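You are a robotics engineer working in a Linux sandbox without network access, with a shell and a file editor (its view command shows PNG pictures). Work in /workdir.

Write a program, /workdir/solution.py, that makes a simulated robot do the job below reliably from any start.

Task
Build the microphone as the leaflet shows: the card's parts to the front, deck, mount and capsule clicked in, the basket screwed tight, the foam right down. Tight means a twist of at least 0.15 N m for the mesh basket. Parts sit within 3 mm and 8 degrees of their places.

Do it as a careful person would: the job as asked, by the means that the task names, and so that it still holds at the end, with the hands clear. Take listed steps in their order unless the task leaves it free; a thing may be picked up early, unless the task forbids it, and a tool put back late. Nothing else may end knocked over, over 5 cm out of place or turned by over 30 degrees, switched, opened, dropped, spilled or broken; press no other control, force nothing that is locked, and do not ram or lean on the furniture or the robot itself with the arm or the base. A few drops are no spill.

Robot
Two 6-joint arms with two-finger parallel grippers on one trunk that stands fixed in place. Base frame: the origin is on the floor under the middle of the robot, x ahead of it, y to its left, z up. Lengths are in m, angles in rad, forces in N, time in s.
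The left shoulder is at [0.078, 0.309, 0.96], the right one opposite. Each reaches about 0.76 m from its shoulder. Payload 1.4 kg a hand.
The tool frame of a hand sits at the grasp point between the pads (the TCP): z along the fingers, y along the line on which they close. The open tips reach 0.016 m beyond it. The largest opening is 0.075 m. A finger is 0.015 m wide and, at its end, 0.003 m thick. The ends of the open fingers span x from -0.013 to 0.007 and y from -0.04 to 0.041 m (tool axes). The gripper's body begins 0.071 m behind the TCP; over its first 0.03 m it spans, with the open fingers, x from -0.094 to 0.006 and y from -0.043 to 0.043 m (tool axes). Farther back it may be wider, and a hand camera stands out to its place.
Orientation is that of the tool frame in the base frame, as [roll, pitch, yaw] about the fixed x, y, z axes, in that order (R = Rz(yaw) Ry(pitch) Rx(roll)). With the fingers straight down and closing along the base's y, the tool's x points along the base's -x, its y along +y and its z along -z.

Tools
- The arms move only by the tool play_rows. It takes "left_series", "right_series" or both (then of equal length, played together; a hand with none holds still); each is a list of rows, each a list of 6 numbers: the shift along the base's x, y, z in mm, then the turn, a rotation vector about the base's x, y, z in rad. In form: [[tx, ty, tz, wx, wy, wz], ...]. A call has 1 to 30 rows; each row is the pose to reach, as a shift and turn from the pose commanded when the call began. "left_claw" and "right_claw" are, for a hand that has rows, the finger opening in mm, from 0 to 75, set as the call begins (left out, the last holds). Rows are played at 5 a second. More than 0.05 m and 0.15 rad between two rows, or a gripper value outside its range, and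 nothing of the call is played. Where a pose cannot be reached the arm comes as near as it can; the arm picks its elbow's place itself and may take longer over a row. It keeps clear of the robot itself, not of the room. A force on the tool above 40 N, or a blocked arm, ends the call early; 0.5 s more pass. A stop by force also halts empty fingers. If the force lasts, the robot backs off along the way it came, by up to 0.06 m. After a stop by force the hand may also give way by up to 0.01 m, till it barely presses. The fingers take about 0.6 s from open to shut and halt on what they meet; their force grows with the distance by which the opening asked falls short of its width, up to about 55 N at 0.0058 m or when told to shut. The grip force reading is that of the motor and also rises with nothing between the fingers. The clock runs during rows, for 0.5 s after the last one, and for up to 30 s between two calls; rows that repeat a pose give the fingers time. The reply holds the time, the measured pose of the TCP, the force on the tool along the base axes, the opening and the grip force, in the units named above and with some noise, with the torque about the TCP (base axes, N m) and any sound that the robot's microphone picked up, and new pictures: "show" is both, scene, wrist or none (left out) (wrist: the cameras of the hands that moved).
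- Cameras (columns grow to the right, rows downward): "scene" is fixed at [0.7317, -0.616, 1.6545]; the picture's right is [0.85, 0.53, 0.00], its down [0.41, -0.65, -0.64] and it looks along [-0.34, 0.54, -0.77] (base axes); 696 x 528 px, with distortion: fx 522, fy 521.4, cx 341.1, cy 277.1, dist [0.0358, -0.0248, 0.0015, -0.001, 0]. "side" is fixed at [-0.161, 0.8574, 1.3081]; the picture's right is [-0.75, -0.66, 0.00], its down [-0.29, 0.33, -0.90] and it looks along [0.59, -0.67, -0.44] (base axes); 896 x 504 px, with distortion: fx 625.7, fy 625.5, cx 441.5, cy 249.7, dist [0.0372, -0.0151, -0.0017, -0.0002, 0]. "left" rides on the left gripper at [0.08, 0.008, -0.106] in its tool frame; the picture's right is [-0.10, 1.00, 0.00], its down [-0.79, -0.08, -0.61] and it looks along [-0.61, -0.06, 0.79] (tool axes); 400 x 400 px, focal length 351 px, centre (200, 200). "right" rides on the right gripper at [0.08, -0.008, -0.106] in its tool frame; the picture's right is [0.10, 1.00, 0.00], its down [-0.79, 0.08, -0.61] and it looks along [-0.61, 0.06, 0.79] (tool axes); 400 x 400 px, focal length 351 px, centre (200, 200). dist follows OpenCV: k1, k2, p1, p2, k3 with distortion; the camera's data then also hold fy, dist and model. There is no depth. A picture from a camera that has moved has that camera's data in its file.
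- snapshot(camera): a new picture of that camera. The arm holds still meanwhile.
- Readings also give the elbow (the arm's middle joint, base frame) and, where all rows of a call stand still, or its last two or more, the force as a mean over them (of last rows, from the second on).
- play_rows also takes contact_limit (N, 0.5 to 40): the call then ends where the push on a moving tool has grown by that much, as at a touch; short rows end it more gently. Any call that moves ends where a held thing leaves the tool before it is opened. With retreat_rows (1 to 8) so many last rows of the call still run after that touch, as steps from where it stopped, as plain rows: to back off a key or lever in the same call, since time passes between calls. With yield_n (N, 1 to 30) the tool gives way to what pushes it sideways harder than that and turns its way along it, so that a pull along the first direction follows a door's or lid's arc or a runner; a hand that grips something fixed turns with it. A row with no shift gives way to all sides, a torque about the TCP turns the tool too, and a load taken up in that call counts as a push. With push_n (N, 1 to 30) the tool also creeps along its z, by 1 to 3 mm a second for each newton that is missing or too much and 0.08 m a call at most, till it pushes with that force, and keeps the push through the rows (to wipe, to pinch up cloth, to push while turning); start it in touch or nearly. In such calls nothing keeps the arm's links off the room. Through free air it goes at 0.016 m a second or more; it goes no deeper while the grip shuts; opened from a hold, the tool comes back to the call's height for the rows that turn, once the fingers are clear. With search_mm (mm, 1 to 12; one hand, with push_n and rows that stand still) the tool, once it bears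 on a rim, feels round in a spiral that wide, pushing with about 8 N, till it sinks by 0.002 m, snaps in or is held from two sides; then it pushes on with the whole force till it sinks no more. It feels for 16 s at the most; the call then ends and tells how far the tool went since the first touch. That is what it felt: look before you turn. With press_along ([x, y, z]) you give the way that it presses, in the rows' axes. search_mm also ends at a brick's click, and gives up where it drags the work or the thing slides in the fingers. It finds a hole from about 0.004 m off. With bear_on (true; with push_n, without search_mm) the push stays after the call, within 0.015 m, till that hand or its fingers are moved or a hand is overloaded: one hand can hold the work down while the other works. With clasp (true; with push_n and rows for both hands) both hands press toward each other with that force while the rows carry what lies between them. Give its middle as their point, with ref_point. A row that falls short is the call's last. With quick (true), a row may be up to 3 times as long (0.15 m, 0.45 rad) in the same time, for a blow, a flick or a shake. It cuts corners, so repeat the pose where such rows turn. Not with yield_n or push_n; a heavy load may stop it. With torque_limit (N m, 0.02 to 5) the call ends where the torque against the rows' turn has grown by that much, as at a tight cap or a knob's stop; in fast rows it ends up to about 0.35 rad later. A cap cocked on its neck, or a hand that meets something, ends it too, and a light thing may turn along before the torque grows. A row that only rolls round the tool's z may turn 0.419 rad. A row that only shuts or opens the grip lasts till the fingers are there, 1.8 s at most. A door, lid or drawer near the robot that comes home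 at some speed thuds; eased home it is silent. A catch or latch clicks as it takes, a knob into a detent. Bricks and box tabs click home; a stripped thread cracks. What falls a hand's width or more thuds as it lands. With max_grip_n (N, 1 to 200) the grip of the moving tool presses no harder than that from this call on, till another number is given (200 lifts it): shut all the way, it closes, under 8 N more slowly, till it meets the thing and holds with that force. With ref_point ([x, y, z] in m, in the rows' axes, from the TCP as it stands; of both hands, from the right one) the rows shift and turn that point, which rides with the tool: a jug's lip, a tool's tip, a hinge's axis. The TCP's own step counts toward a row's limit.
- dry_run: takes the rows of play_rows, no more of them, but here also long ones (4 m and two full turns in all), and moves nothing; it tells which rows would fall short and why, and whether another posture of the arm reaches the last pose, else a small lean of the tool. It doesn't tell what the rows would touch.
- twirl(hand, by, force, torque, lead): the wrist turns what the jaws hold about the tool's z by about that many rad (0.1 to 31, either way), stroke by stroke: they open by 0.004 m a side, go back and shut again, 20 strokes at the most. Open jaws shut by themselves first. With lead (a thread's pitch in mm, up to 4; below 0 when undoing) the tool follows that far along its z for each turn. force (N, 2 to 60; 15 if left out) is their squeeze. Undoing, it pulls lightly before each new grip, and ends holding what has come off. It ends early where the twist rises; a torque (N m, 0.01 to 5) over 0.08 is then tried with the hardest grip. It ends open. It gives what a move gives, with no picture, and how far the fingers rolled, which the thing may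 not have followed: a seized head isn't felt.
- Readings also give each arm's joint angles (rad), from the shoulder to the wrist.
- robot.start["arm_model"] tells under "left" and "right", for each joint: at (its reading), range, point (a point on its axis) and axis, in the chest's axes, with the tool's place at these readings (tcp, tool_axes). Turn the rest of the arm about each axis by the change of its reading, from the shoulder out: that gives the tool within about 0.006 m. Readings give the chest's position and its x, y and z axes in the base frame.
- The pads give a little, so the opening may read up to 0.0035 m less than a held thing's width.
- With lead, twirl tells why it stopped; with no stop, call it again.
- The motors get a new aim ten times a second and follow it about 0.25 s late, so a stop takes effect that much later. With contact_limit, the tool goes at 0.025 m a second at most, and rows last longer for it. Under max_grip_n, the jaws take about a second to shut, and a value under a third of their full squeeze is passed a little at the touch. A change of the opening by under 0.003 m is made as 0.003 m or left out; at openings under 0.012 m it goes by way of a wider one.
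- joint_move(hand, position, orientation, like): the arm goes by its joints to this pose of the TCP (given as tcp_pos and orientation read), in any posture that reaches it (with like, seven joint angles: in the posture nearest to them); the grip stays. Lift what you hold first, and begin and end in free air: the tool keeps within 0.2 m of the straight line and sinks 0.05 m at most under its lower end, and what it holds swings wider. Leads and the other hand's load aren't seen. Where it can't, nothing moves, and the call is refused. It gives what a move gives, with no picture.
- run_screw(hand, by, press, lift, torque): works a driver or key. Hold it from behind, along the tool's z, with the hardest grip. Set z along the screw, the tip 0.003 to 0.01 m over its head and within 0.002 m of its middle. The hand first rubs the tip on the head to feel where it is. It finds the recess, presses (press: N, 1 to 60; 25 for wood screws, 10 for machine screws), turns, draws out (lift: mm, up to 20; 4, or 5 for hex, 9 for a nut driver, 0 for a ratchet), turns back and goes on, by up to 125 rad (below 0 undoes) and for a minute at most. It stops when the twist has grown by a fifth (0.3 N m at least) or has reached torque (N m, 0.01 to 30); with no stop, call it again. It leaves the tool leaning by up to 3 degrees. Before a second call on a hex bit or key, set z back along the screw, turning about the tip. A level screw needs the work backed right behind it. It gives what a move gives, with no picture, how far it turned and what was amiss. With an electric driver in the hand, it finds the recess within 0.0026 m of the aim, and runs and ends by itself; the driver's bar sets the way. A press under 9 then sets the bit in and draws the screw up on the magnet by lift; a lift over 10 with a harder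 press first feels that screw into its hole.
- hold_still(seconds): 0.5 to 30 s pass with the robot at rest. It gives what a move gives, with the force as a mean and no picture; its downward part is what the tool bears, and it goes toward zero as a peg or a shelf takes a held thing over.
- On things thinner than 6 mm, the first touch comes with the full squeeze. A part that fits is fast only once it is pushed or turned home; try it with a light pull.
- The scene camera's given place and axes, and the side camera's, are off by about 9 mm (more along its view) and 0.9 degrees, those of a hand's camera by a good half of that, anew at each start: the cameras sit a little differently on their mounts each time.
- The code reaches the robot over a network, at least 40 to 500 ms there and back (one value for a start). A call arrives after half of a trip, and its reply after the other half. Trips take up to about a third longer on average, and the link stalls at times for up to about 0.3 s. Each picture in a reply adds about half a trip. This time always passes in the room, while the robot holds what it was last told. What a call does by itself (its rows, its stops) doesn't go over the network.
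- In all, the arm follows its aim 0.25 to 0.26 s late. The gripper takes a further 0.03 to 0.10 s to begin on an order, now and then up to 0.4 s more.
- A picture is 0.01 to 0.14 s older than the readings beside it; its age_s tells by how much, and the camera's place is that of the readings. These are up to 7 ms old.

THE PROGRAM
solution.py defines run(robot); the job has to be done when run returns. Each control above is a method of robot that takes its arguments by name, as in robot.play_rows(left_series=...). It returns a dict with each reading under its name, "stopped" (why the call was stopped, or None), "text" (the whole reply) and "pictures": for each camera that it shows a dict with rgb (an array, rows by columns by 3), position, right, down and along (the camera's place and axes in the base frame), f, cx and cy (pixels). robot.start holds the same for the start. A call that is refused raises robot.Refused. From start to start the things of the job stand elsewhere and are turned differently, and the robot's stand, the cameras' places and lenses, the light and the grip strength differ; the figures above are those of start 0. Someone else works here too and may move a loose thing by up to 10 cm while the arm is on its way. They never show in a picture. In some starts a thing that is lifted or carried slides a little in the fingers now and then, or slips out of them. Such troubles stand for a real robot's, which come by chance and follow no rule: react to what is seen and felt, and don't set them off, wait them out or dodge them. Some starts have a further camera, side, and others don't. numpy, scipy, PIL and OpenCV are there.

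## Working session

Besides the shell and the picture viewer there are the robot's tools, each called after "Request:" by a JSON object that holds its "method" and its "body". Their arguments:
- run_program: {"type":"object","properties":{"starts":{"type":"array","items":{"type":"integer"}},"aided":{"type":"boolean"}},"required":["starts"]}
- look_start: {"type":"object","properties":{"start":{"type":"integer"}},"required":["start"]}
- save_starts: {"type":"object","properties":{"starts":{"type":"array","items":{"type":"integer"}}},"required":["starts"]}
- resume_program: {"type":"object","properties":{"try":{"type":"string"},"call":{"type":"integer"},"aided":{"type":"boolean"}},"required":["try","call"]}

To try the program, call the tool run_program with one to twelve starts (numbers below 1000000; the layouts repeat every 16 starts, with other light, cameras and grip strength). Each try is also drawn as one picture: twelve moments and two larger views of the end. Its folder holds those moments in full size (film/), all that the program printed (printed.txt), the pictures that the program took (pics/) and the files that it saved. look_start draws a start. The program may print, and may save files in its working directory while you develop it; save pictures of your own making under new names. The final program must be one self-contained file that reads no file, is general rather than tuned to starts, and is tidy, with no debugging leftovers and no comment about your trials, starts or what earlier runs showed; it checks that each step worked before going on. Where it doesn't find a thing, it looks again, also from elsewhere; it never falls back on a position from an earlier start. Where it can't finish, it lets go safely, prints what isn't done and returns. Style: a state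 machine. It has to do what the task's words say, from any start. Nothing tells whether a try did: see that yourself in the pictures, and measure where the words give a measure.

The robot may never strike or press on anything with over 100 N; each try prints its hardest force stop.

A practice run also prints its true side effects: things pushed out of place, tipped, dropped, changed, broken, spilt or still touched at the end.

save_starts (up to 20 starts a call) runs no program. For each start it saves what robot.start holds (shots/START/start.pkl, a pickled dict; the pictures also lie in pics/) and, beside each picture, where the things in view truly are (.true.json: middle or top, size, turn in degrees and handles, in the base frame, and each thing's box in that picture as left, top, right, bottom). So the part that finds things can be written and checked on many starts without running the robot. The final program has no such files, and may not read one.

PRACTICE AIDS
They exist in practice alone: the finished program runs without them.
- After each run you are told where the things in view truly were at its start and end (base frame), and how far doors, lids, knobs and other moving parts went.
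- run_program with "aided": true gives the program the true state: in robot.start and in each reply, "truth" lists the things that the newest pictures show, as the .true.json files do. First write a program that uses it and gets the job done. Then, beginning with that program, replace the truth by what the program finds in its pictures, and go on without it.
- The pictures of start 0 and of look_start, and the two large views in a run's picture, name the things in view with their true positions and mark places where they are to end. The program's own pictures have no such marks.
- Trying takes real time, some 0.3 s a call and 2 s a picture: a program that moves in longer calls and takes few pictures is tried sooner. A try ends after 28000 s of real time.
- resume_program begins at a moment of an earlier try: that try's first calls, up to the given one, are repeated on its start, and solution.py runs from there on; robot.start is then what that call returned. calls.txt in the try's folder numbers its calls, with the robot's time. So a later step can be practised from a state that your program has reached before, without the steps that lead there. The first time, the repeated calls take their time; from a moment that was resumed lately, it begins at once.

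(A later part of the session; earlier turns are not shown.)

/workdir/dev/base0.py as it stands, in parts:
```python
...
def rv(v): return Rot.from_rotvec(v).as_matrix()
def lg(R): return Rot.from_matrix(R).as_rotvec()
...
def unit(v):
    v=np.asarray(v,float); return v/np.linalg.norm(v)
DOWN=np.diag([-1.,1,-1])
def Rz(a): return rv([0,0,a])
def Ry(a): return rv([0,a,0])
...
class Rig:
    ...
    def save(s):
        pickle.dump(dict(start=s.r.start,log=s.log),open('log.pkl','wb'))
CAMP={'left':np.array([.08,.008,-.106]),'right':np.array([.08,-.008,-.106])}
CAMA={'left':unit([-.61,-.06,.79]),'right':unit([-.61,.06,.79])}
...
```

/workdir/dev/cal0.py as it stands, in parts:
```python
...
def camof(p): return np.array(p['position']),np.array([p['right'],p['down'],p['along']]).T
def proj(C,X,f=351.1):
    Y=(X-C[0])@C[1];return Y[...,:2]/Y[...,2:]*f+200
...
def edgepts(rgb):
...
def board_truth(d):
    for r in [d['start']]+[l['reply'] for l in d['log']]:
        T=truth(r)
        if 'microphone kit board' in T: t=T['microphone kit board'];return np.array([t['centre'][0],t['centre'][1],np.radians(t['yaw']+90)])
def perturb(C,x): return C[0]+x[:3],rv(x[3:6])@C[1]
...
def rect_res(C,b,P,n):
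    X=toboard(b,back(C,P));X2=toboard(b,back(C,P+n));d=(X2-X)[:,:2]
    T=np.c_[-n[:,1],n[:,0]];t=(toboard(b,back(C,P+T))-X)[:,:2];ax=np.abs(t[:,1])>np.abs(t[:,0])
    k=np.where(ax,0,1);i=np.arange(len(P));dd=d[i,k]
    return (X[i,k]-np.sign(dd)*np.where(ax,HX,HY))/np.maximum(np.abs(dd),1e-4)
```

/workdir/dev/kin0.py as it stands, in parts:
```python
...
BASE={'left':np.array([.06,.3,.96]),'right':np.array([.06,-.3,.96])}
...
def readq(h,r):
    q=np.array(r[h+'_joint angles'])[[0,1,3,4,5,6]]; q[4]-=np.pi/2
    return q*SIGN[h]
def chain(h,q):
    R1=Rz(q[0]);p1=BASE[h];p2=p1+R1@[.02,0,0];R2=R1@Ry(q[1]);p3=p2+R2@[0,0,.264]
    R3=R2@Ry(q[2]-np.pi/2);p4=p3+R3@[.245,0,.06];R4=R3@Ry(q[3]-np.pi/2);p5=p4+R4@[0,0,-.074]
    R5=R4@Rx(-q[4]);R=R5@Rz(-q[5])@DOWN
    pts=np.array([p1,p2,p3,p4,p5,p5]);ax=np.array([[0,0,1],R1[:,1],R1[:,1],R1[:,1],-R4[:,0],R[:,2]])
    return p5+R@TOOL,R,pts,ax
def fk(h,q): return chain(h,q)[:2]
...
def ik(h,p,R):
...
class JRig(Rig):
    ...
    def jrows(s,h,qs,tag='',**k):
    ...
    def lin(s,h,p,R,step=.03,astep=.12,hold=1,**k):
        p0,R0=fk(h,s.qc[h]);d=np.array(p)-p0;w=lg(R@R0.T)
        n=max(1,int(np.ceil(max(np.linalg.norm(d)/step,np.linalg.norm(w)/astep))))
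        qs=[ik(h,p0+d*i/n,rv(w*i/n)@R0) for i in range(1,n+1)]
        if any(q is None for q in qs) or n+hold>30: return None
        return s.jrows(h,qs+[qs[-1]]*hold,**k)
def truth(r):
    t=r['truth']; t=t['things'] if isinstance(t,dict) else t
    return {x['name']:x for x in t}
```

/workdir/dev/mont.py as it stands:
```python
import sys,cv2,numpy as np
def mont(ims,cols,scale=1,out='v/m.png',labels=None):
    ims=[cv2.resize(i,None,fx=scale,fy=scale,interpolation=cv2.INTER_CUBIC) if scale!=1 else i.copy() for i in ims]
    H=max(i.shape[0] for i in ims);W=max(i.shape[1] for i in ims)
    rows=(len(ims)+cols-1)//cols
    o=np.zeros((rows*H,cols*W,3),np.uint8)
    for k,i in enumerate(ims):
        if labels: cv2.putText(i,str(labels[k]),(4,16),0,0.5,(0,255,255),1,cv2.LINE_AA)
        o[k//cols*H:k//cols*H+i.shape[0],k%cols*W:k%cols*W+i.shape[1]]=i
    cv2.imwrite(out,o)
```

View /workdir/v/a.png

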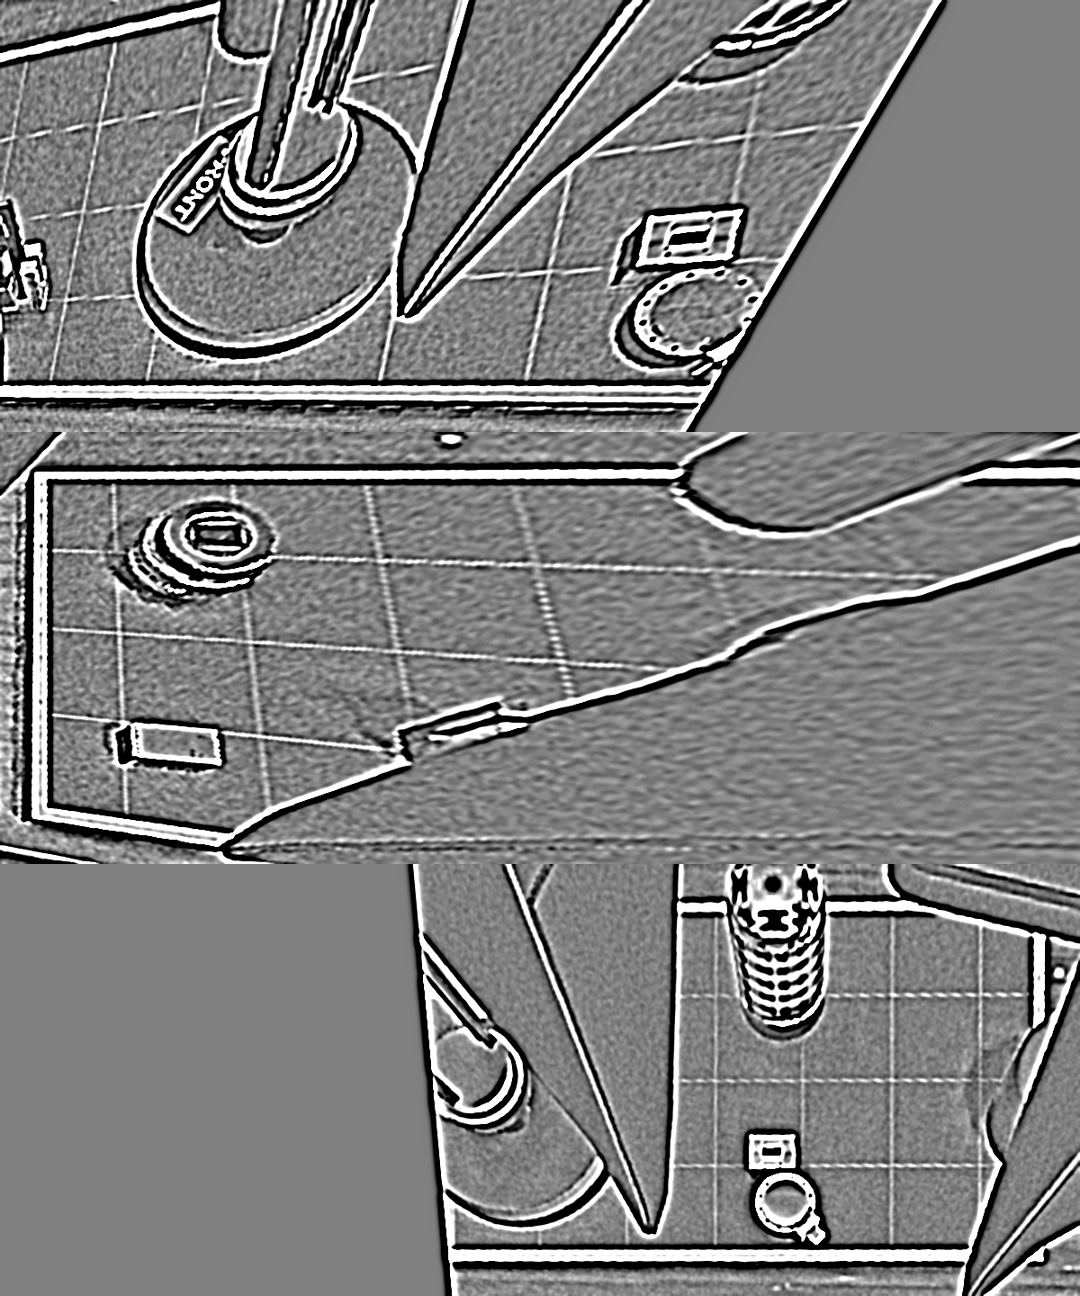

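```bash
cd /workdir; cat >> dev/cal0.py <<'E'
GX,GY=.047,.548/11.2
def gn(f,x,prior,sc,it=4):
    for _ in range(it):
        r=f(x);J=np.array([(f(x+e*1e-5)-r)/1e-5 for e in np.eye(len(x))]).T
        w=1/(1+(r/sc)**2)**2/sc**2
        H=J.T@(J*w[:,None])+np.diag(prior**-2.);x=x-np.linalg.solve(H,J.T@(w*r)+x/prior**2)
    return x,H
def gridobs(rgb,C,b,rng=6):
    g=cv2.GaussianBlur(rgb.astype(np.float32),(0,0),.6)+4
    L=np.log(g.mean(2));mat=((np.log(g[...,0]/g[...,2])<.25)&(L>np.log(48))&(np.log(g[...,1]/g[...,2])<.03))
    gr=np.hypot(cv2.Sobel(cv2.GaussianBlur(L,(0,0),1.2),-1,1,0),cv2.Sobel(cv2.GaussianBlur(L,(0,0),1.2),-1,0,1))/8
    mat=cv2.erode((mat&(gr<.03)).astype(np.uint8),np.ones((3,3)))
    segs=[]
    for i in(-1,0,1):
        for y in np.arange(-.262,.263,.0245): segs.append(([i*GX,y],[0,1]))
    for j in range(-5,6):
        for x in np.arange(-3.5,4)*.0235: segs.append(([x,j*GY],[1,0]))
    out=[];ts=np.arange(-rng-3,rng+3.01,.5)
    for c,t in segs:
        X=np.c_[np.array(c)+np.linspace(-.01,.01,24)[:,None]*t,np.full(24,.769)]@Rz(b[2]).T+[b[0],b[1],0]
        if ((X-C[0])@C[1])[:,2].min()<.05: continue
        uv=proj(C,X)
        if uv.min()<3 or uv.max()>397: continue
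        T=unit(uv[-1]-uv[0]);n=np.array([-T[1],T[0]]);Q=(uv[:,None]+ts[:,None]*n-.5).astype(np.float32)
        ok=cv2.remap(mat,Q[...,0],Q[...,1],cv2.INTER_NEAREST).all(1)
        if ok.sum()<12: continue
        pr=cv2.remap(L,Q[...,0],Q[...,1],cv2.INTER_LINEAR)[ok].mean(0)
        rd=pr[6:-6]-(pr[:-12]+pr[12:]+pr[1:-11]+pr[11:-1])/4;k=rd.argmax()
        if rd[k]<.012 or k<1 or k>len(rd)-2: continue
        o=ts[6+k]+.25*(rd[k-1]-rd[k+1])/(rd[k-1]-2*rd[k]+rd[k+1])
        out.append(np.r_[X[ok].mean(0),proj(C,X[ok].mean(0))+o*n,n])
    return np.array(out).reshape(-1,7)
def solve_pic(p,b,x=None):
    C=camof(p);P,n=edgepts(p['rgb']);x=np.zeros(6) if x is None else x;prior=np.array([.012]*3+[.05]*3)
    P,n=P[::3],n[::3]
    if len(P)<20: return None
    for sc in(40,15,5,2,1): x,H=gn(lambda x:rect_res(perturb(C,x),b,P,n),x,prior,sc)
    for rng,sc in((8,4),(4,2),(2,.7),(2,.5)):
        G=gridobs(p['rgb'],perturb(C,x),b,rng)
        f=lambda x:np.r_[rect_res(perturb(C,x),b,P,n)*.5,((proj(perturb(C,x),G[:,:3])-G[:,3:5])*G[:,5:]).sum(1)]
        x,H=gn(f,x,prior,sc)
    r=f(x)
    return x,H,np.median(np.abs(r[:len(P)]))*2,np.median(np.abs(r[len(P):])) if len(G) else 9,len(G)
E
cat > /tmp/k.py <<'E'
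exec(open('dev/cal0.py').read())
out={}
for s in(0,3,11):
  d=pickle.load(open(f'runs/003_start{s}/log.pkl','rb'));b=board_truth(d) if s else np.array([.514,-.121,np.radians(2)])
  for h in('left','right'):
    L=[l for l in d['log'] if l['tag']=='cal' and l['hand']==h];R=[]
    for l in L:
        p=l['reply']['pictures'][h];r=solve_pic(p,b)
        if r is None: continue
        x,H,e1,e2,ng=r;sd=np.sqrt(np.diag(np.linalg.inv(H)))
        if s==3 and h=='left': print((x*1e3).round(1),(sd*1e3).round(1),round(e1,2),round(e2,2),ng)
        if ng>12 and e2<.35 and e1<.4: R.append(dict(q=readq(h,l['reply']),C=camof(p),x=x,H=H,e=readq(h,l['reply'])-l['qc'][h],rgb=p['rgb']))
    print(s,h,len(R),np.mean([r['x'] for r in R],0)*1e3,np.std([r['x'] for r in R],0)*1e3)
    out[s,h]=R
pickle.dump(out,open('dev/cal.pkl','wb'))
E
time python3 /tmp/k.py
```

```text
0 left 26 [  4.959   1.374  -2.305  30.365  29.502 -12.212] [2.37  1.609 1.484 4.787 3.882 2.657]
0 right 19 [  0.486   9.403 -10.632 -19.888  19.502 -24.161] [3.974 1.64  1.124 9.029 4.945 3.196]
[-13.3 -10.9  -3.8   3.3 -81.9  24.1] [0.9 0.7 1.  1.9 3.3 0.9] 0.08 0.17 33
[ -8.4   2.   -0.8  -0.7 -55.9  23.9] [ 1.1  3.3  5.   4.9 10.   3. ] 0.1 0.21 9
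[-13.6  -3.9   6.5 -24.3 -45.8  27.1] [0.6 2.6 2.2 4.5 3.4 3.9] 0.06 0.25 21
[-13.8 -10.7  -1.9   1.5 -73.8  27.1] [0.5 0.8 1.1 2.2 2.4 1.3] 0.06 0.15 39
[-12.8 -10.6  -3.6   3.4 -78.8  21.1] [0.6 0.8 0.9 1.8 2.4 1.1] 0.06 0.12 43
[-12.8 -11.6  -1.8  19.6 -84.8  14.5] [1.3 0.8 0.9 2.5 4.4 0.9] 0.08 0.09 42
[-13.1 -10.6  -3.   -3.  -73.8  30.1] [0.5 1.  1.2 2.5 2.5 1.5] 0.08 0.16 36
[ -7.5  -0.3  -1.7   3.5 -58.8  19.4] [ 2.  12.   3.9  6.2 10.1  2.4] 0.1 0.21 11
[ -9.8 -10.1  -1.2  23.2 -65.3  24.7] [0.7 0.9 1.1 2.6 2.8 1. ] 0.07 0.11 38
[ -9.3 -12.   -6.   -0.1 -70.6  27.6] [0.5 1.1 0.8 2.2 1.9 1.5] 0.07 0.11 38
[-11.4 -10.4  -2.6   9.6 -73.1  27.4] [0.6 0.9 1.  2.1 2.4 1.2] 0.07 0.15 39
[-11.5 -10.8  -4.7   8.4 -80.1  25. ] [0.8 0.7 0.9 2.1 3.1 0.8] 0.06 0.18 30
[ -7.8  -3.2  -4.   -0.2 -63.9  25.6] [ 1.5  3.3  4.8  4.3 10.2  2.5] 0.1 0.08 13
[ -7.3 -11.8  -5.1   4.6 -65.2  21.5] [0.5 1.1 0.7 2.7 2.1 1.3] 0.1 0.13 33
[ -5.5  -9.8  -4.3  14.5 -64.5  21.3] [0.7 0.9 0.8 2.6 2.6 1.1] 0.11 0.11 45
[-10.5 -11.9  -6.4   5.8 -79.   24.6] [0.6 1.1 0.7 2.7 2.2 1. ] 0.06 0.18 35
[-12.7 -11.   -0.8  17.  -73.4  24.3] [1.  0.7 0.8 1.8 3.2 0.9] 0.07 0.13 46
[ -9.9 -11.1  -5.    6.5 -72.2  27.6] [0.4 0.9 0.8 2.1 1.9 1.2] 0.07 0.16 34
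[-13.  -10.5  -1.3  15.9 -81.5  14.2] [1.  0.7 0.7 2.1 3.3 0.8] 0.11 0.08 41
[-12.3 -11.2  -2.3   2.1 -65.9  32.4] [0.6 0.8 1.2 2.1 3.2 1.2] 0.06 0.21 31
[-11.8 -10.5  -3.1  -3.  -68.5  30.2] [0.5 0.9 1.2 2.3 2.7 1.5] 0.06 0.11 28
[-12.9  -9.9  -2.5  -1.  -70.6  26.6] [0.4 0.7 0.9 1.5 2.  1.3] 0.08 0.11 38
[-10.2  -6.    2.6  41.1 -58.2  28.2] [0.8 0.7 1.3 2.1 3.1 1.5] 0.07 0.12 36
[-11.6  -5.1   4.   28.7 -64.8  31.9] [0.9 0.5 1.  1.7 2.7 1.2] 0.09 0.08 43
[ -7.5  -9.7  -6.5  22.4 -77.3  23. ] [0.5 1.1 0.8 3.  2.3 1.3] 0.07 0.1 34
[ -9.2   4.5  -3.   -6.6 -62.5  27.3] [ 1.8  2.3  5.6  4.  11.   2.4] 0.1 0.08 15
3 left 24 [-10.976  -9.108  -2.493   7.903 -70.65   25.314] [ 2.248  3.74   3.076 13.124  8.636  4.437]
3 right 21 [  7.38   -5.613   7.638 -20.384  76.539  14.267] [ 2.352  2.928  3.136 26.477  4.582  4.249]
11 left 26 [-0.342  1.374  3.776 45.48  25.136  4.523] [0.803 1.513 2.324 4.897 7.306 3.254]
11 right 26 [  5.142   1.283  -8.404 -13.851 -25.462   8.259] [1.107 6.867 2.142 4.095 3.749 3.352]
real	0m38.722s
user	0m37.244s
sys	0m1.755s
```

```bash
cd /workdir; cat > /tmp/k.py <<'E'
exec(open('dev/cal0.py').read())
out=pickle.load(open('dev/cal.pkl','rb'))
def gtorque(h,q):
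    p,R,pts,ax=chain(h,q)
    ms=[(1.2,(pts[1]+pts[2])/2,2),(1.0,(pts[2]+pts[3])/2,3),(.45,(pts[3]+pts[4])/2,4),(.4,pts[4]+R@[0,0,.02],5),(.7,pts[4]+R@[.015,0,.08],6)]
    return np.array([sum(ax[j]@np.cross(c-pts[j],[0,0,-9.81*m]) for m,c,k in ms if j<k) for j in range(6)])
def pred(h,r,x,use):
    q=r['q'];p,R=fk(h,q);cp,cR=R.T@(r['C'][0]-p),R.T@r['C'][1]
    g=r['g'];dq=x[:6]+use[0]*x[12:18]*g+use[1]*x[18:24]*np.tanh(g/.05)*[0,1,1,1,1,1]+use[2]*x[24:30]*np.tanh(r['e']/.004)
    p,R=fk(h,q+dq);P=p+R@(cp+x[6:9]);Rc=R@rv(x[9:12])@cR
    Q=rv(x[33:36]*use[3]);P=BASE[h]+Q@(P-BASE[h])+x[30:33];Rc=Q@Rc
    return np.r_[P-r['C'][0],lg(Rc@r['C'][1].T)]
pri=np.r_[[.03]*6,[.004]*3,[.01]*3,[.003]*3,[.02]*3,[.01]*6,[.005]*6,[.001]*3,[.005]*3]
for (s,h),R in out.items():
    for r in R: r['g']=gtorque(h,r['q']);r['L']=np.linalg.cholesky(r['H']).T
    for use in([0,0,0,0],[1,0,0,0],[1,1,1,0],[1,1,1,1]):
        f=lambda x:np.concatenate([r['L']@(pred(h,r,x,use)-r['x']) for r in R])
        x,H=gn(f,np.zeros(36),pri,6,3);x,H=gn(f,x,pri,2,3)
        res=f(x).reshape(-1,6);D=np.array([pred(h,r,x,use)-r['x'] for r in R])
        print(s,h,use,'chi',np.median(np.linalg.norm(res,axis=1)).round(2),np.median(np.abs(D),0)*1e3)
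        if use==[1,1,1,0]: print('    off',(x[:6]*1e3).round(0),'cam',(x[6:12]*1e3).round(1),'\n    comp',(x[12:18]*1e3).round(1),'blg',(x[18:24]*1e3).round(1),'blf',(x[24:30]*1e3).round(1))
print(np.array([r['g'] for r in R[:5]]))
E
time python3 /tmp/k.py
```

```text
0 left [0, 0, 0, 0] chi 48.66 [1.357 3.003 1.654 2.644 4.689 1.988]
0 left [1, 0, 0, 0] chi 40.62 [1.285 2.944 2.153 2.378 3.797 2.196]
0 left [1, 1, 1, 0] chi 19.92 [1.222 2.614 0.715 1.664 1.341 0.995]
    off [ 9. 27. -8. 22. -1. 17.] cam [-2.1 -3.2 -2.4  0.7  4.8  4.3] 
    comp [ 0.  -0.4 -0.1  6.2  3.7  0.1] blg [ 0.   3.  -0.9  2.   2.8  0.5] blf [3.  1.5 0.5 3.7 1.5 1.9]
0 left [1, 1, 1, 1] chi 18.07 [1.047 2.629 0.748 1.779 1.454 0.762]
0 right [0, 0, 0, 0] chi 54.19 [ 3.957  1.755 12.251  4.403  2.933  2.86 ]
0 right [1, 0, 0, 0] chi 42.33 [3.155 1.887 9.936 3.932 2.597 2.765]
0 right [1, 1, 1, 0] chi 16.87 [0.999 1.459 3.557 2.162 1.078 1.346]
    off [ 2. 16. 18. -6. 10. 28.] cam [-1.5  6.6  0.3  3.9 -8.1 -1.9] 
    comp [ 0.  -0.2  1.   0.3  7.4 -0.6] blg [ 0.   1.7  2.   3.   1.3 -2.9] blf [3.4 1.6 2.1 1.3 1.2 1.1]
0 right [1, 1, 1, 1] chi 15.29 [0.996 1.31  3.064 2.173 1.03  1.461]
3 left [0, 0, 0, 0] chi 32.6 [ 4.724  2.621  3.7    2.728 20.553  2.863]
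3 left [1, 0, 0, 0] chi 31.75 [ 5.467  2.284  4.424  2.63  22.806  2.869]
3 left [1, 1, 1, 0] chi 27.56 [ 5.006  2.739  3.855  2.061 16.631  1.762]
    off [-16. -28.   7. -27. -31. -39.] cam [-0.2 -3.9 -0.8 -9.4  3.9 -1.4] 
    comp [ 0.   1.1 -0.2  7.7  3.9 -0.7] blg [ 0.  -3.1  0.8 -0.8 -1.2 -3.6] blf [2.3 0.9 1.3 0.8 1.  0.6]
3 left [1, 1, 1, 1] chi 27.63 [ 4.498  2.805  3.204  2.008 14.758  1.325]
3 right [0, 0, 0, 0] chi 89.75 [ 5.779  3.366  3.875 21.512 25.326  1.565]
3 right [1, 0, 0, 0] chi 63.2 [ 4.987  3.206  3.348 21.764 20.282  1.932]
3 right [1, 1, 1, 0] chi 70.19 [ 4.238  2.002  2.682 16.044 15.942  1.152]
    off [ -7.  35.  -3.  40. -22. -22.] cam [-3.  -0.3 -4.7 -3.  -3.3 -2.1] 
    comp [ 0.  -2.1  0.1  3.1  3.  -0.5] blg [ 0.   3.9 -0.3 -0.4  1.7 -2.3] blf [2.3 0.4 0.5 1.5 1.2 1.6]
3 right [1, 1, 1, 1] chi 70.83 [ 4.154  1.951  2.666 15.398 15.988  1.012]
11 left [0, 0, 0, 0] chi 30.86 [1.093 1.672 0.755 2.653 2.522 1.49 ]
11 left [1, 0, 0, 0] chi 30.55 [1.212 1.848 0.486 2.293 2.924 1.26 ]
11 left [1, 1, 1, 0] chi 12.63 [0.746 1.096 0.357 1.685 1.591 0.354]
    off [ -5.  28. -18.  40. -31.  -8.] cam [ 1.   0.6 -1.8 -1.6 -2.9 -1. ] 
    comp [ 0.  -1.5  0.8 -1.6  1.1  0.9] blg [ 0.   3.1 -2.   0.9 -2.9  4.3] blf [3.3 1.4 0.6 1.5 0.8 1.3]
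11 left [1, 1, 1, 1] chi 13.49 [0.679 1.164 0.493 1.669 1.329 0.401]
11 right [0, 0, 0, 0] chi 41.02 [2.233 1.129 1.274 2.384 2.331 1.842]
11 right [1, 0, 0, 0] chi 77.76 [4.607 1.515 1.228 2.217 4.301 1.759]
11 right [1, 1, 1, 0] chi 13.17 [0.62  0.992 1.333 2.284 4.57  0.838]
    off [  7. -11.   1. -15.  12.  -3.] cam [-4.7  0.   4.6 10.  -6.9  0. ] 
    comp [ 0.   1.7  0.8  1.5  3.5 -0.3] blg [ 0.  -1.2  0.1  0.5  2.6 -1.3] blf [ 3.  -0.1 -0.2  0.7  1.8  0.9]
11 right [1, 1, 1, 1] chi 10.14 [0.695 0.768 0.727 1.958 2.505 0.821]
[[ 0.     8.982  4.781 -0.29  -0.    -0.005]
 [ 0.     7.261  5.148  0.101 -0.003 -0.   ]
 [ 0.     6.995  4.976 -0.076 -0.019 -0.005]
 [ 0.     6.986  5.039 -0.015 -0.034 -0.002]
 [ 0.     8.041  5.129  0.071 -0.029  0.002]]
real	0m39.367s
user	0m39.292s
sys	0m0.232s
```

```bash
cd /workdir; python3 - <<'E'
s=open('/tmp/k.py').read()
s=s[:s.index('for (s,h),R in out.items():')]
s+='''
def gn2(f,x,prior,it=4):
    for k in range(it):
        r=f(x);J=np.array([(f(x+e*1e-6)-r)/1e-6 for e in np.eye(len(x))]).T
        n=np.linalg.norm(r.reshape(-1,6),axis=1);w=np.repeat(1/(1+(n/(4 if k>1 else 100))**2),6)
        H=J.T@(J*w[:,None])+np.diag(prior**-2.);x=x-np.linalg.solve(H,J.T@(w*r)+x/prior**2)
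    return x,H
for (s,h),R in out.items():
    for r in R: r['g']=gtorque(h,r['q']);r['L']=np.linalg.cholesky(np.linalg.inv(np.linalg.inv(r['H'])*.5+np.diag([.0003**2]*3+[.001**2]*3))).T
    for use in([0,0,0,0],[1,0,0,0],[0,0,1,0],[1,0,1,0],[1,1,1,0],[1,1,1,1]):
        f=lambda x:np.concatenate([r['L']@(pred(h,r,x,use)-r['x']) for r in R])
        x,H=gn2(f,np.zeros(36),pri)
        res=f(x).reshape(-1,6);D=np.array([pred(h,r,x,use)-r['x'] for r in R])
        print(s,h,use,'chi',np.median(np.linalg.norm(res,axis=1)).round(2),(np.median(np.abs(D),0)*1e3).round(1))
        if use==[1,1,1,0]: print('    off',(x[:6]*1e3).round(0),'cam',(x[6:12]*1e3).round(1),'b',(x[30:33]*1e3).round(1),'\\n    comp',(x[12:18]*1e3).round(1),'blg',(x[18:24]*1e3).round(1),'blf',(x[24:30]*1e3).round(1))
'''
open('/tmp/k.py','w').write(s)
E
time python3 /tmp/k.py
```

```text
0 left [0, 0, 0, 0] chi 4.93 [0.5 1.  0.8 1.7 3.  2.1]
0 left [1, 0, 0, 0] chi 4.79 [0.5 0.9 0.7 1.7 3.3 2.1]
0 left [0, 0, 1, 0] chi 2.49 [0.2 0.7 0.6 1.4 2.  1.1]
0 left [1, 0, 1, 0] chi 2.13 [0.3 0.6 0.6 1.5 1.1 1.1]
0 left [1, 1, 1, 0] chi 2.31 [0.2 0.6 0.6 1.4 1.1 1.1]
    off [  7.   8. -10.  37.  -1.  14.] cam [ 0.4 -5.7  2.6  1.   2.8  5.7] b [ 6.1  1.1 -0.3] 
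    comp [ 0.   0.2  0.9 17.  -2.2  0.1] blg [ 0.   0.9 -1.1  0.5  2.9  0.5] blf [3.6 1.5 0.6 3.3 2.2 1.6]
0 left [1, 1, 1, 1] chi 1.9 [0.3 0.6 0.5 1.3 1.  1.1]
0 right [0, 0, 0, 0] chi 4.89 [0.5 0.9 1.1 1.9 2.5 2.3]
0 right [1, 0, 0, 0] chi 4.35 [0.4 1.2 0.8 2.1 1.6 2.2]
0 right [0, 0, 1, 0] chi 2.4 [0.3 0.6 0.9 2.4 1.1 1.2]
0 right [1, 0, 1, 0] chi 2.39 [0.3 0.7 1.  2.2 1.1 1.1]
0 right [1, 1, 1, 0] chi 2.24 [0.3 0.7 1.  2.3 1.  1.1]
    off [-5.  1. 11.  9.  8. 22.] cam [-3.1  7.8  7.5  6.4 -9.  -3.1] b [ 3.9  2.3 -0.6] 
    comp [ 0.  -0.2  2.6  3.7 23.8 -0. ] blg [ 0.   0.1  1.2 -1.2 -1.4  0.2] blf [3.5 2.6 1.6 2.9 1.1 1.2]
0 right [1, 1, 1, 1] chi 1.87 [0.2 0.7 0.9 1.1 1.5 1.2]
3 left [0, 0, 0, 0] chi 5.5 [0.5 0.9 0.8 2.1 2.5 2.1]
3 left [1, 0, 0, 0] chi 5.27 [0.4 1.  0.7 2.4 2.3 2.1]
3 left [0, 0, 1, 0] chi 3.3 [0.4 0.5 0.6 1.8 1.5 0.9]
3 left [1, 0, 1, 0] chi 2.96 [0.4 0.8 0.3 1.5 1.4 0.9]
3 left [1, 1, 1, 0] chi 2.85 [0.3 0.8 0.4 1.5 1.5 0.9]
    off [-17. -21.  17. -45. -44. -41.] cam [ 0.9 -3.8 -1.8 -6.8 -3.  -2.3] b [-7.7 -1.6 -0.1] 
    comp [ 0.   1.7 -1.6 18.1 11.2  0.2] blg [ 0.  -2.3  1.9  0.5 -1.3  1.3] blf [3.8 1.1 0.3 1.3 2.4 1.5]
3 left [1, 1, 1, 1] chi 2.4 [0.3 0.6 0.3 1.4 1.3 0.7]
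3 right [0, 0, 0, 0] chi 6.42 [0.4 1.1 1.1 3.5 1.9 2.2]
3 right [1, 0, 0, 0] chi 6.47 [0.4 1.2 1.1 4.5 2.6 2.3]
3 right [0, 0, 1, 0] chi 5.63 [0.5 0.8 0.8 3.1 1.8 1.3]
3 right [1, 0, 1, 0] chi 4.55 [0.6 0.6 1.1 3.6 1.9 1.3]
3 right [1, 1, 1, 0] chi 4.34 [0.7 0.5 0.9 3.1 1.8 1.6]
    off [-29.  23. -46.  89. -18. -39.] cam [ 2.9  2.2  2.1  1.8  1.1 -6.7] b [9.4 2.2 0.2] 
    comp [  0.   -0.4   4.7  25.3 -19.4   0.5] blg [ 0.   2.6 -5.1 -4.5  5.8  2.3] blf [3.4 2.7 1.2 2.2 0.2 1.8]
3 right [1, 1, 1, 1] chi 2.79 [0.6 1.  0.5 2.3 1.8 1.4]
11 left [0, 0, 0, 0] chi 3.8 [0.3 0.6 0.3 2.1 2.5 1.3]
11 left [1, 0, 0, 0] chi 3.82 [0.3 0.6 0.3 1.9 2.7 1.3]
11 left [0, 0, 1, 0] chi 2.06 [0.2 0.3 0.3 1.2 1.2 0.7]
11 left [1, 0, 1, 0] chi 1.7 [0.3 0.3 0.3 1.1 0.8 0.7]
11 left [1, 1, 1, 0] chi 1.75 [0.3 0.3 0.3 1.1 0.7 0.5]
    off [ -7.   4. -13.  45. -32.  -9.] cam [ 2.3  1.1 -0.2 -0.8 -2.2 -1.7] b [ 5.9 -1.5 -0.6] 
    comp [ 0.  -0.   1.6  3.3  3.4  1.5] blg [ 0.   0.5 -1.4  1.4 -0.   7.5] blf [ 3.4  1.4 -0.   1.9  2.3  1.3]
11 left [1, 1, 1, 1] chi 1.56 [0.3 0.2 0.4 0.9 1.2 0.5]
11 right [0, 0, 0, 0] chi 4.41 [0.5 0.4 1.  2.1 1.5 1.7]
11 right [1, 0, 0, 0] chi 3.94 [0.5 0.4 0.7 2.1 2.1 1.8]
11 right [0, 0, 1, 0] chi 3.08 [0.6 0.5 1.  1.6 2.1 0.8]
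11 right [1, 0, 1, 0] chi 2.59 [0.5 0.5 0.8 1.6 2.4 0.8]
11 right [1, 1, 1, 0] chi 2.55 [0.6 0.5 0.8 1.8 2.2 0.8]
    off [  7. -15.  -9. -11.  14.  -3.] cam [-6.4 -0.6  7.2  8.9 -7.1  0.4] b [-1.5  0.1 -0.3] 
    comp [ 0.   1.9  2.3 22.4  6.1 -0.3] blg [ 0.  -1.7 -1.  -1.2  1.9 -1.5] blf [ 3.1  0.3 -0.5  1.1  1.7  1.2]
11 right [1, 1, 1, 1] chi 1.76 [0.5 0.3 0.3 0.9 1.6 0.5]
real	0m35.326s
user	0m35.308s
sys	0m0.149s
```

```bash
cd /workdir
cat > dev/e3.py <<'E'
PTS=np.array([[x,y,z] for y in(-.042,.042) for x,z in((.005,.016),(-.013,0),(-.03,-.035),(0,-.035))]+[[x,y,z] for x in(-.094,-.045,.006) for y in(-.05,0,.05) for z in(-.071,-.11)]+[[x,y,z] for x in(.06,.1) for y in(-.025,.025) for z in(-.09,-.13)]+[[-.09,0,-.17],[-.044,0,-.2]])
def clear(T,p,R,m=.018):
    X=PTS@R.T+p
    if X[:,2].min()<.77+m: return False
    b=T['microphone foot']['centre']
    if ((X[:,0]>s_board[0]+.11)&(X[:,2]<.86)).any(): return False
    if ((X[:,1]>s_board[1]+.31)&(X[:,0]>.33)).any(): return False
    for n,t in T.items():
        if 'size' not in t or 'board' in n or 'leaflet' in n: continue
        r=max(t['size'][:2])/2 if t['tilt']<5 else max(t['size'])/2
        if 'foot' in n: r=.03
        if ((np.hypot(*(X[:,:2]-t['centre'][:2]).T)<r+m+.01)&(X[:,2]<t['foot_top_z'][1]+m)).any(): return False
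    return True
def run(robot):
    global s_board
    g=JRig(robot);T=truth(robot.start);rng=np.random.default_rng(1)
    s_board=T['microphone kit board']['centre'] if 'microphone kit board' in T else [.514,-.121]
    try:
        for h,sg in(('left',1),('right',-1)):
            g.lin(h,[0.2,sg*0.36,1.0],DOWN)
        if 'microphone kit board' not in T:
            g.lin('left',[.36,.16,1.05],Rz(-.0)@Ry(-1.2)@DOWN)
            g.lin('right',[.3,-.12,1.05],Rz(1.3)@Ry(-.9)@DOWN,show='wrist',tag='grip')
            for w in(75,40,0): g.jrows('right',[g.qc['right']]*2,show='wrist',tag='grip',right_claw=w)
            g.jrows('right',[g.qc['right']]*2,right_claw=75)
            g.lin('left',[.36,.13,1.05],Rz(-.0)@Ry(-1.2)@Rz(1.2)@DOWN);g.jrows('right',[g.qc['right']]*2,show='wrist',tag='grip')
            g.lin('left',[.36,.13,1.05],Rz(-.0)@Ry(-1.2)@Rz(-1.2)@DOWN);g.jrows('right',[g.qc['right']]*2,show='wrist',tag='grip')
            for h,sg in(('right',-1),('left',1)):
                g.lin(h,[0.2,sg*0.36,1.0],DOWN)
        for h,sg,names in(('left',1,['capsule deck','capsule mount','circuit card','body tube','microphone foot']),('right',-1,['microphone foot','microphone capsule','mesh basket','foam hood'])):
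            g.lin(h,[s_board[0]-.02,s_board[1]+sg*.15,.94],Ry(-.25)@DOWN)
            for w in(75,60,45,30,15,0,75): g.jrows(h,[g.qc[h]]*4,show='wrist',tag='fing',**{h+'_claw':w})
            for n in names:
                done=[]
                for it in range(4000):
                    if len(done)>=(5 if 'foot' in n or 'card' in n else 4): break
                    c=np.array(T[n]['centre'])+([0,0,rng.choice([.0,.05])] if 'foot' in n else 0)
                    R=Rz(rng.uniform(-1.8,1.8))@Ry(-rng.uniform(-.6,.8))@DOWN
                    d=rng.uniform(.11,.15+it*1e-5)+(.04 if n in('body tube','foam hood','mesh basket') else 0)
                    ray=unit(CAMA[h]+np.array([.79,0,.61])*rng.uniform(0,.3))
                    p=c-R@(CAMP[h]+ray*d);v=R@ray
                    if any(v@u>.93 for u in done) or ik(h,p,R) is None or not clear(T,p,R): continue
                    p0,R0=fk(h,g.qc[h]);u0=np.r_[p0[:2],max(p0[2],.94)];u1=np.r_[p[:2],max(p[2],.94)]
                    path=[(u0,R0)]+[(u0+(u1-u0)*t,rv(lg(R@R0.T)*t)@R0) for t in np.linspace(0,1,9)]+[(u1+(p-u1)*t,R) for t in(.3,.6)]
                    if any(ik(h,*x) is None or not clear(T,*x,.012) for x in path): continue
                    g.lin(h,u0,R0,hold=0);g.lin(h,u1,R,hold=0);g.lin(h,p,R,hold=3,step=.02,show='wrist',tag=n);done.append(v)
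                print(n,len(done))
            p0,R0=fk(h,g.qc[h]);g.lin(h,np.r_[p0[:2],max(p0[2],.94)],R0);g.lin(h,[0.2,sg*0.36,1.0],DOWN)
    finally: g.save()
E
cat dev/base0.py dev/kin0.py dev/e3.py > solution.py
```

```text
(no output)
```

Request:
{"method": "run_program", "body": {"starts": [0,3], "aided": true}}

```text
start 0: the program ran to its end; ended at 195 s after 84 calls; force stops 0; side effects: none; picture: runs/004_start0/film.png
truly, at the start (base frame, m): microphone foot middle [0.458, -0.132, 0.833], turned 5.0 degrees; circuit card middle [0.49, -0.023, 0.774], turned -39.0 degrees; body tube middle [0.601, 0.015, 0.809], turned -53.0 degrees; foam hood middle [0.554, -0.372, 0.801], turned -170.0 degrees; capsule deck middle [0.546, 0.101, 0.78], turned -88.0 degrees; capsule mount middle [0.461, 0.097, 0.783], turned -88.0 degrees; microphone capsule middle [0.475, -0.252, 0.794], turned -88.0 degrees; mesh basket middle [0.577, -0.267, 0.792], turned 13.0 degrees; microphone leaflet middle [0.516, 0.506, 0.893], turned -86.0 degrees; red test lead first plug middle [0.67, 0.416, 0.766], turned 180.0 degrees
truly, at the end (base frame, m): microphone foot middle [0.458, -0.132, 0.833], turned 5.0 degrees; circuit card middle [0.49, -0.023, 0.774], turned -39.0 degrees; body tube middle [0.601, 0.015, 0.809], turned -53.0 degrees; foam hood middle [0.554, -0.372, 0.801], turned -170.0 degrees; capsule deck middle [0.546, 0.101, 0.78], turned -88.0 degrees; capsule mount middle [0.461, 0.097, 0.783], turned -88.0 degrees; microphone capsule middle [0.475, -0.252, 0.794], turned -88.0 degrees; mesh basket middle [0.577, -0.267, 0.792], turned 13.0 degrees; microphone leaflet middle [0.516, 0.506, 0.893], turned -86.0 degrees
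truly, parts that move: cable tester test button slides from 0 (shut) to 2 (open) mm: -0 at the start, -0 to -0 on the way, -0 at the end; cassette deck power switch turns from 0 (shut) to 50 (open) degrees: 0 at the start, 0 to 0 on the way, 0 at the end; cassette deck rewind button slides from 0 (shut) to 2 (open) mm: -0 at the start, -0 to -0 on the way, -0 at the end; cassette deck play button slides from 0 (shut) to 2 (open) mm: -0 at the start, -0 to -0 on the way, -0 at the end; cassette deck input knob turns from 0 (shut) to 270 (open) degrees: 162 at the start, 162 to 162 on the way, 162 at the end; cassette deck dub button slides from 0 (shut) to 2 (open) mm: -0 at the start, -0 to -0 on the way, -0 at the end; disc writer write button slides from 0 (shut) to 2 (open) mm: -0 at the start, -0 to -0 on the way, -0 at the end; cassette deck stop button slides from 0 (shut) to 2 (open) mm: -0 at the start, -0 to -0 on the way, -0 at the end
capsule deck 0
capsule mount 0
circuit card 0
body tube 0
microphone foot 0
microphone foot 5
microphone capsule 4
mesh basket 4
foam hood 4

start 3: the program ran to its end; ended at 296 s after 139 calls; force stops 0; side effects: none; picture: runs/004_start3/film.png
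truly, at the start (base frame, m): microphone foot middle [0.376, -0.025, 0.833], turned 149.0 degrees; circuit card middle [0.348, 0.095, 0.802], turned -89.0 degrees; body tube middle [0.491, -0.006, 0.809], turned 98.0 degrees; foam hood middle [0.383, -0.31, 0.801], turned -147.0 degrees; capsule deck middle [0.437, 0.187, 0.78], turned -89.0 degrees; capsule mount middle [0.337, 0.198, 0.774], turned 3.0 degrees; microphone capsule middle [0.33, -0.177, 0.774], turned 137.0 degrees; mesh basket middle [0.451, -0.168, 0.804], turned -89.0 degrees; microphone kit board middle [0.402, -0.034, 0.779], turned -89.0 degrees; cassette deck dub button middle [0.595, -0.075, 0.826], slid to -0.0 (shut 0.0, open 0.002); cassette deck input knob middle [0.61, -0.145, 0.831], turned to 162.0 degrees (shut 0.0, open 270.0); cassette deck stop button middle [0.595, -0.035, 0.826], slid to -0.0 (shut 0.0, open 0.002); disc writer write button middle [0.58, -0.287, 0.802], slid to -0.0 (shut 0.0, open 0.002); cassette deck forward button middle [0.595, 0.005, 0.826], slid to -0.0 (shut 0.0, open 0.002); cassette deck rewind button middle [0.595, 0.085, 0.826], slid to -0.0 (shut 0.0, open 0.002); cassette deck play button middle [0.595, 0.045, 0.826], slid to -0.0 (shut 0.0, open 0.002)
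truly, at the end (base frame, m): microphone foot middle [0.376, -0.025, 0.833], turned 149.0 degrees; circuit card middle [0.348, 0.095, 0.802], turned -89.0 degrees; body tube middle [0.491, -0.006, 0.809], turned 98.0 degrees; foam hood middle [0.383, -0.31, 0.801], turned -147.0 degrees; capsule deck middle [0.437, 0.187, 0.78], turned -89.0 degrees; capsule mount middle [0.411, 0.142, 0.774], turned -9.0 degrees; microphone capsule middle [0.33, -0.177, 0.774], turned 137.0 degrees; mesh basket middle [0.451, -0.168, 0.804], turned -89.0 degrees; microphone leaflet middle [0.429, 0.55, 0.893], turned -89.0 degrees; disc writer verify button middle [0.58, -0.403, 0.802], slid to -0.0 (shut 0.0, open 0.002); disc writer write button middle [0.58, -0.287, 0.802], slid to -0.0 (shut 0.0, open 0.002); microphone kit board middle [0.402, -0.034, 0.779], turned -89.0 degrees
truly, parts that move: cassette deck dub button slides from 0 (shut) to 2 (open) mm: -0 at the start, -0 to -0 on the way, -0 at the end; cassette deck input knob turns from 0 (shut) to 270 (open) degrees: 162 at the start, 162 to 162 on the way, 162 at the end; cassette deck stop button slides from 0 (shut) to 2 (open) mm: -0 at the start, -0 to -0 on the way, -0 at the end; disc writer write button slides from 0 (shut) to 2 (open) mm: -0 at the start, -0 to -0 on the way, -0 at the end; cassette deck forward button slides from 0 (shut) to 2 (open) mm: -0 at the start, -0 to -0 on the way, -0 at the end; cassette deck rewind button slides from 0 (shut) to 2 (open) mm: -0 at the start, -0 to -0 on the way, -0 at the end; cassette deck play button slides from 0 (shut) to 2 (open) mm: -0 at the start, -0 to -0 on the way, -0 at the end; disc writer verify button slides from 0 (shut) to 2 (open) mm: -0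 at the start, -0 to -0 on the way, -0 at the end
capsule deck 4
capsule mount 4
circuit card 5
body tube 4
microphone foot 5
microphone foot 5
microphone capsule 4
mesh basket 4
foam hood 4
```

```bash
cd /workdir; cat > dev/show.py <<'E'
import pickle,sys,cv2
sys.path.insert(0,'dev')
from mont import mont
def pics(run,tags):
    d=pickle.load(open(f'runs/{run}/log.pkl','rb'));o=[]
    for i,l in enumerate(d['log']):
        if l['tag'] in tags:
            for c,p in l['reply']['pictures'].items(): o.append((i,cv2.rotate(p['rgb'][...,::-1].copy(),cv2.ROTATE_180)))
    return o
E
python3 - <<'E'
exec(open('dev/show.py').read())
o=pics('004_start0',['grip']);o=o[:1]+o[3:];o+=pics('004_start0',['fing'])[7:13:2][:3]
mont([x for _,x in o],3,1.3,'v/a.png',[i for i,_ in o])
o=pics('004_start3',['microphone foot'])+pics('004_start0',['microphone foot'])[:2]
mont([x[60:400,60:340] for _,x in o],6,1.2,'v/b.png',[i for i,_ in o])
E
```

```text
(no output)
```

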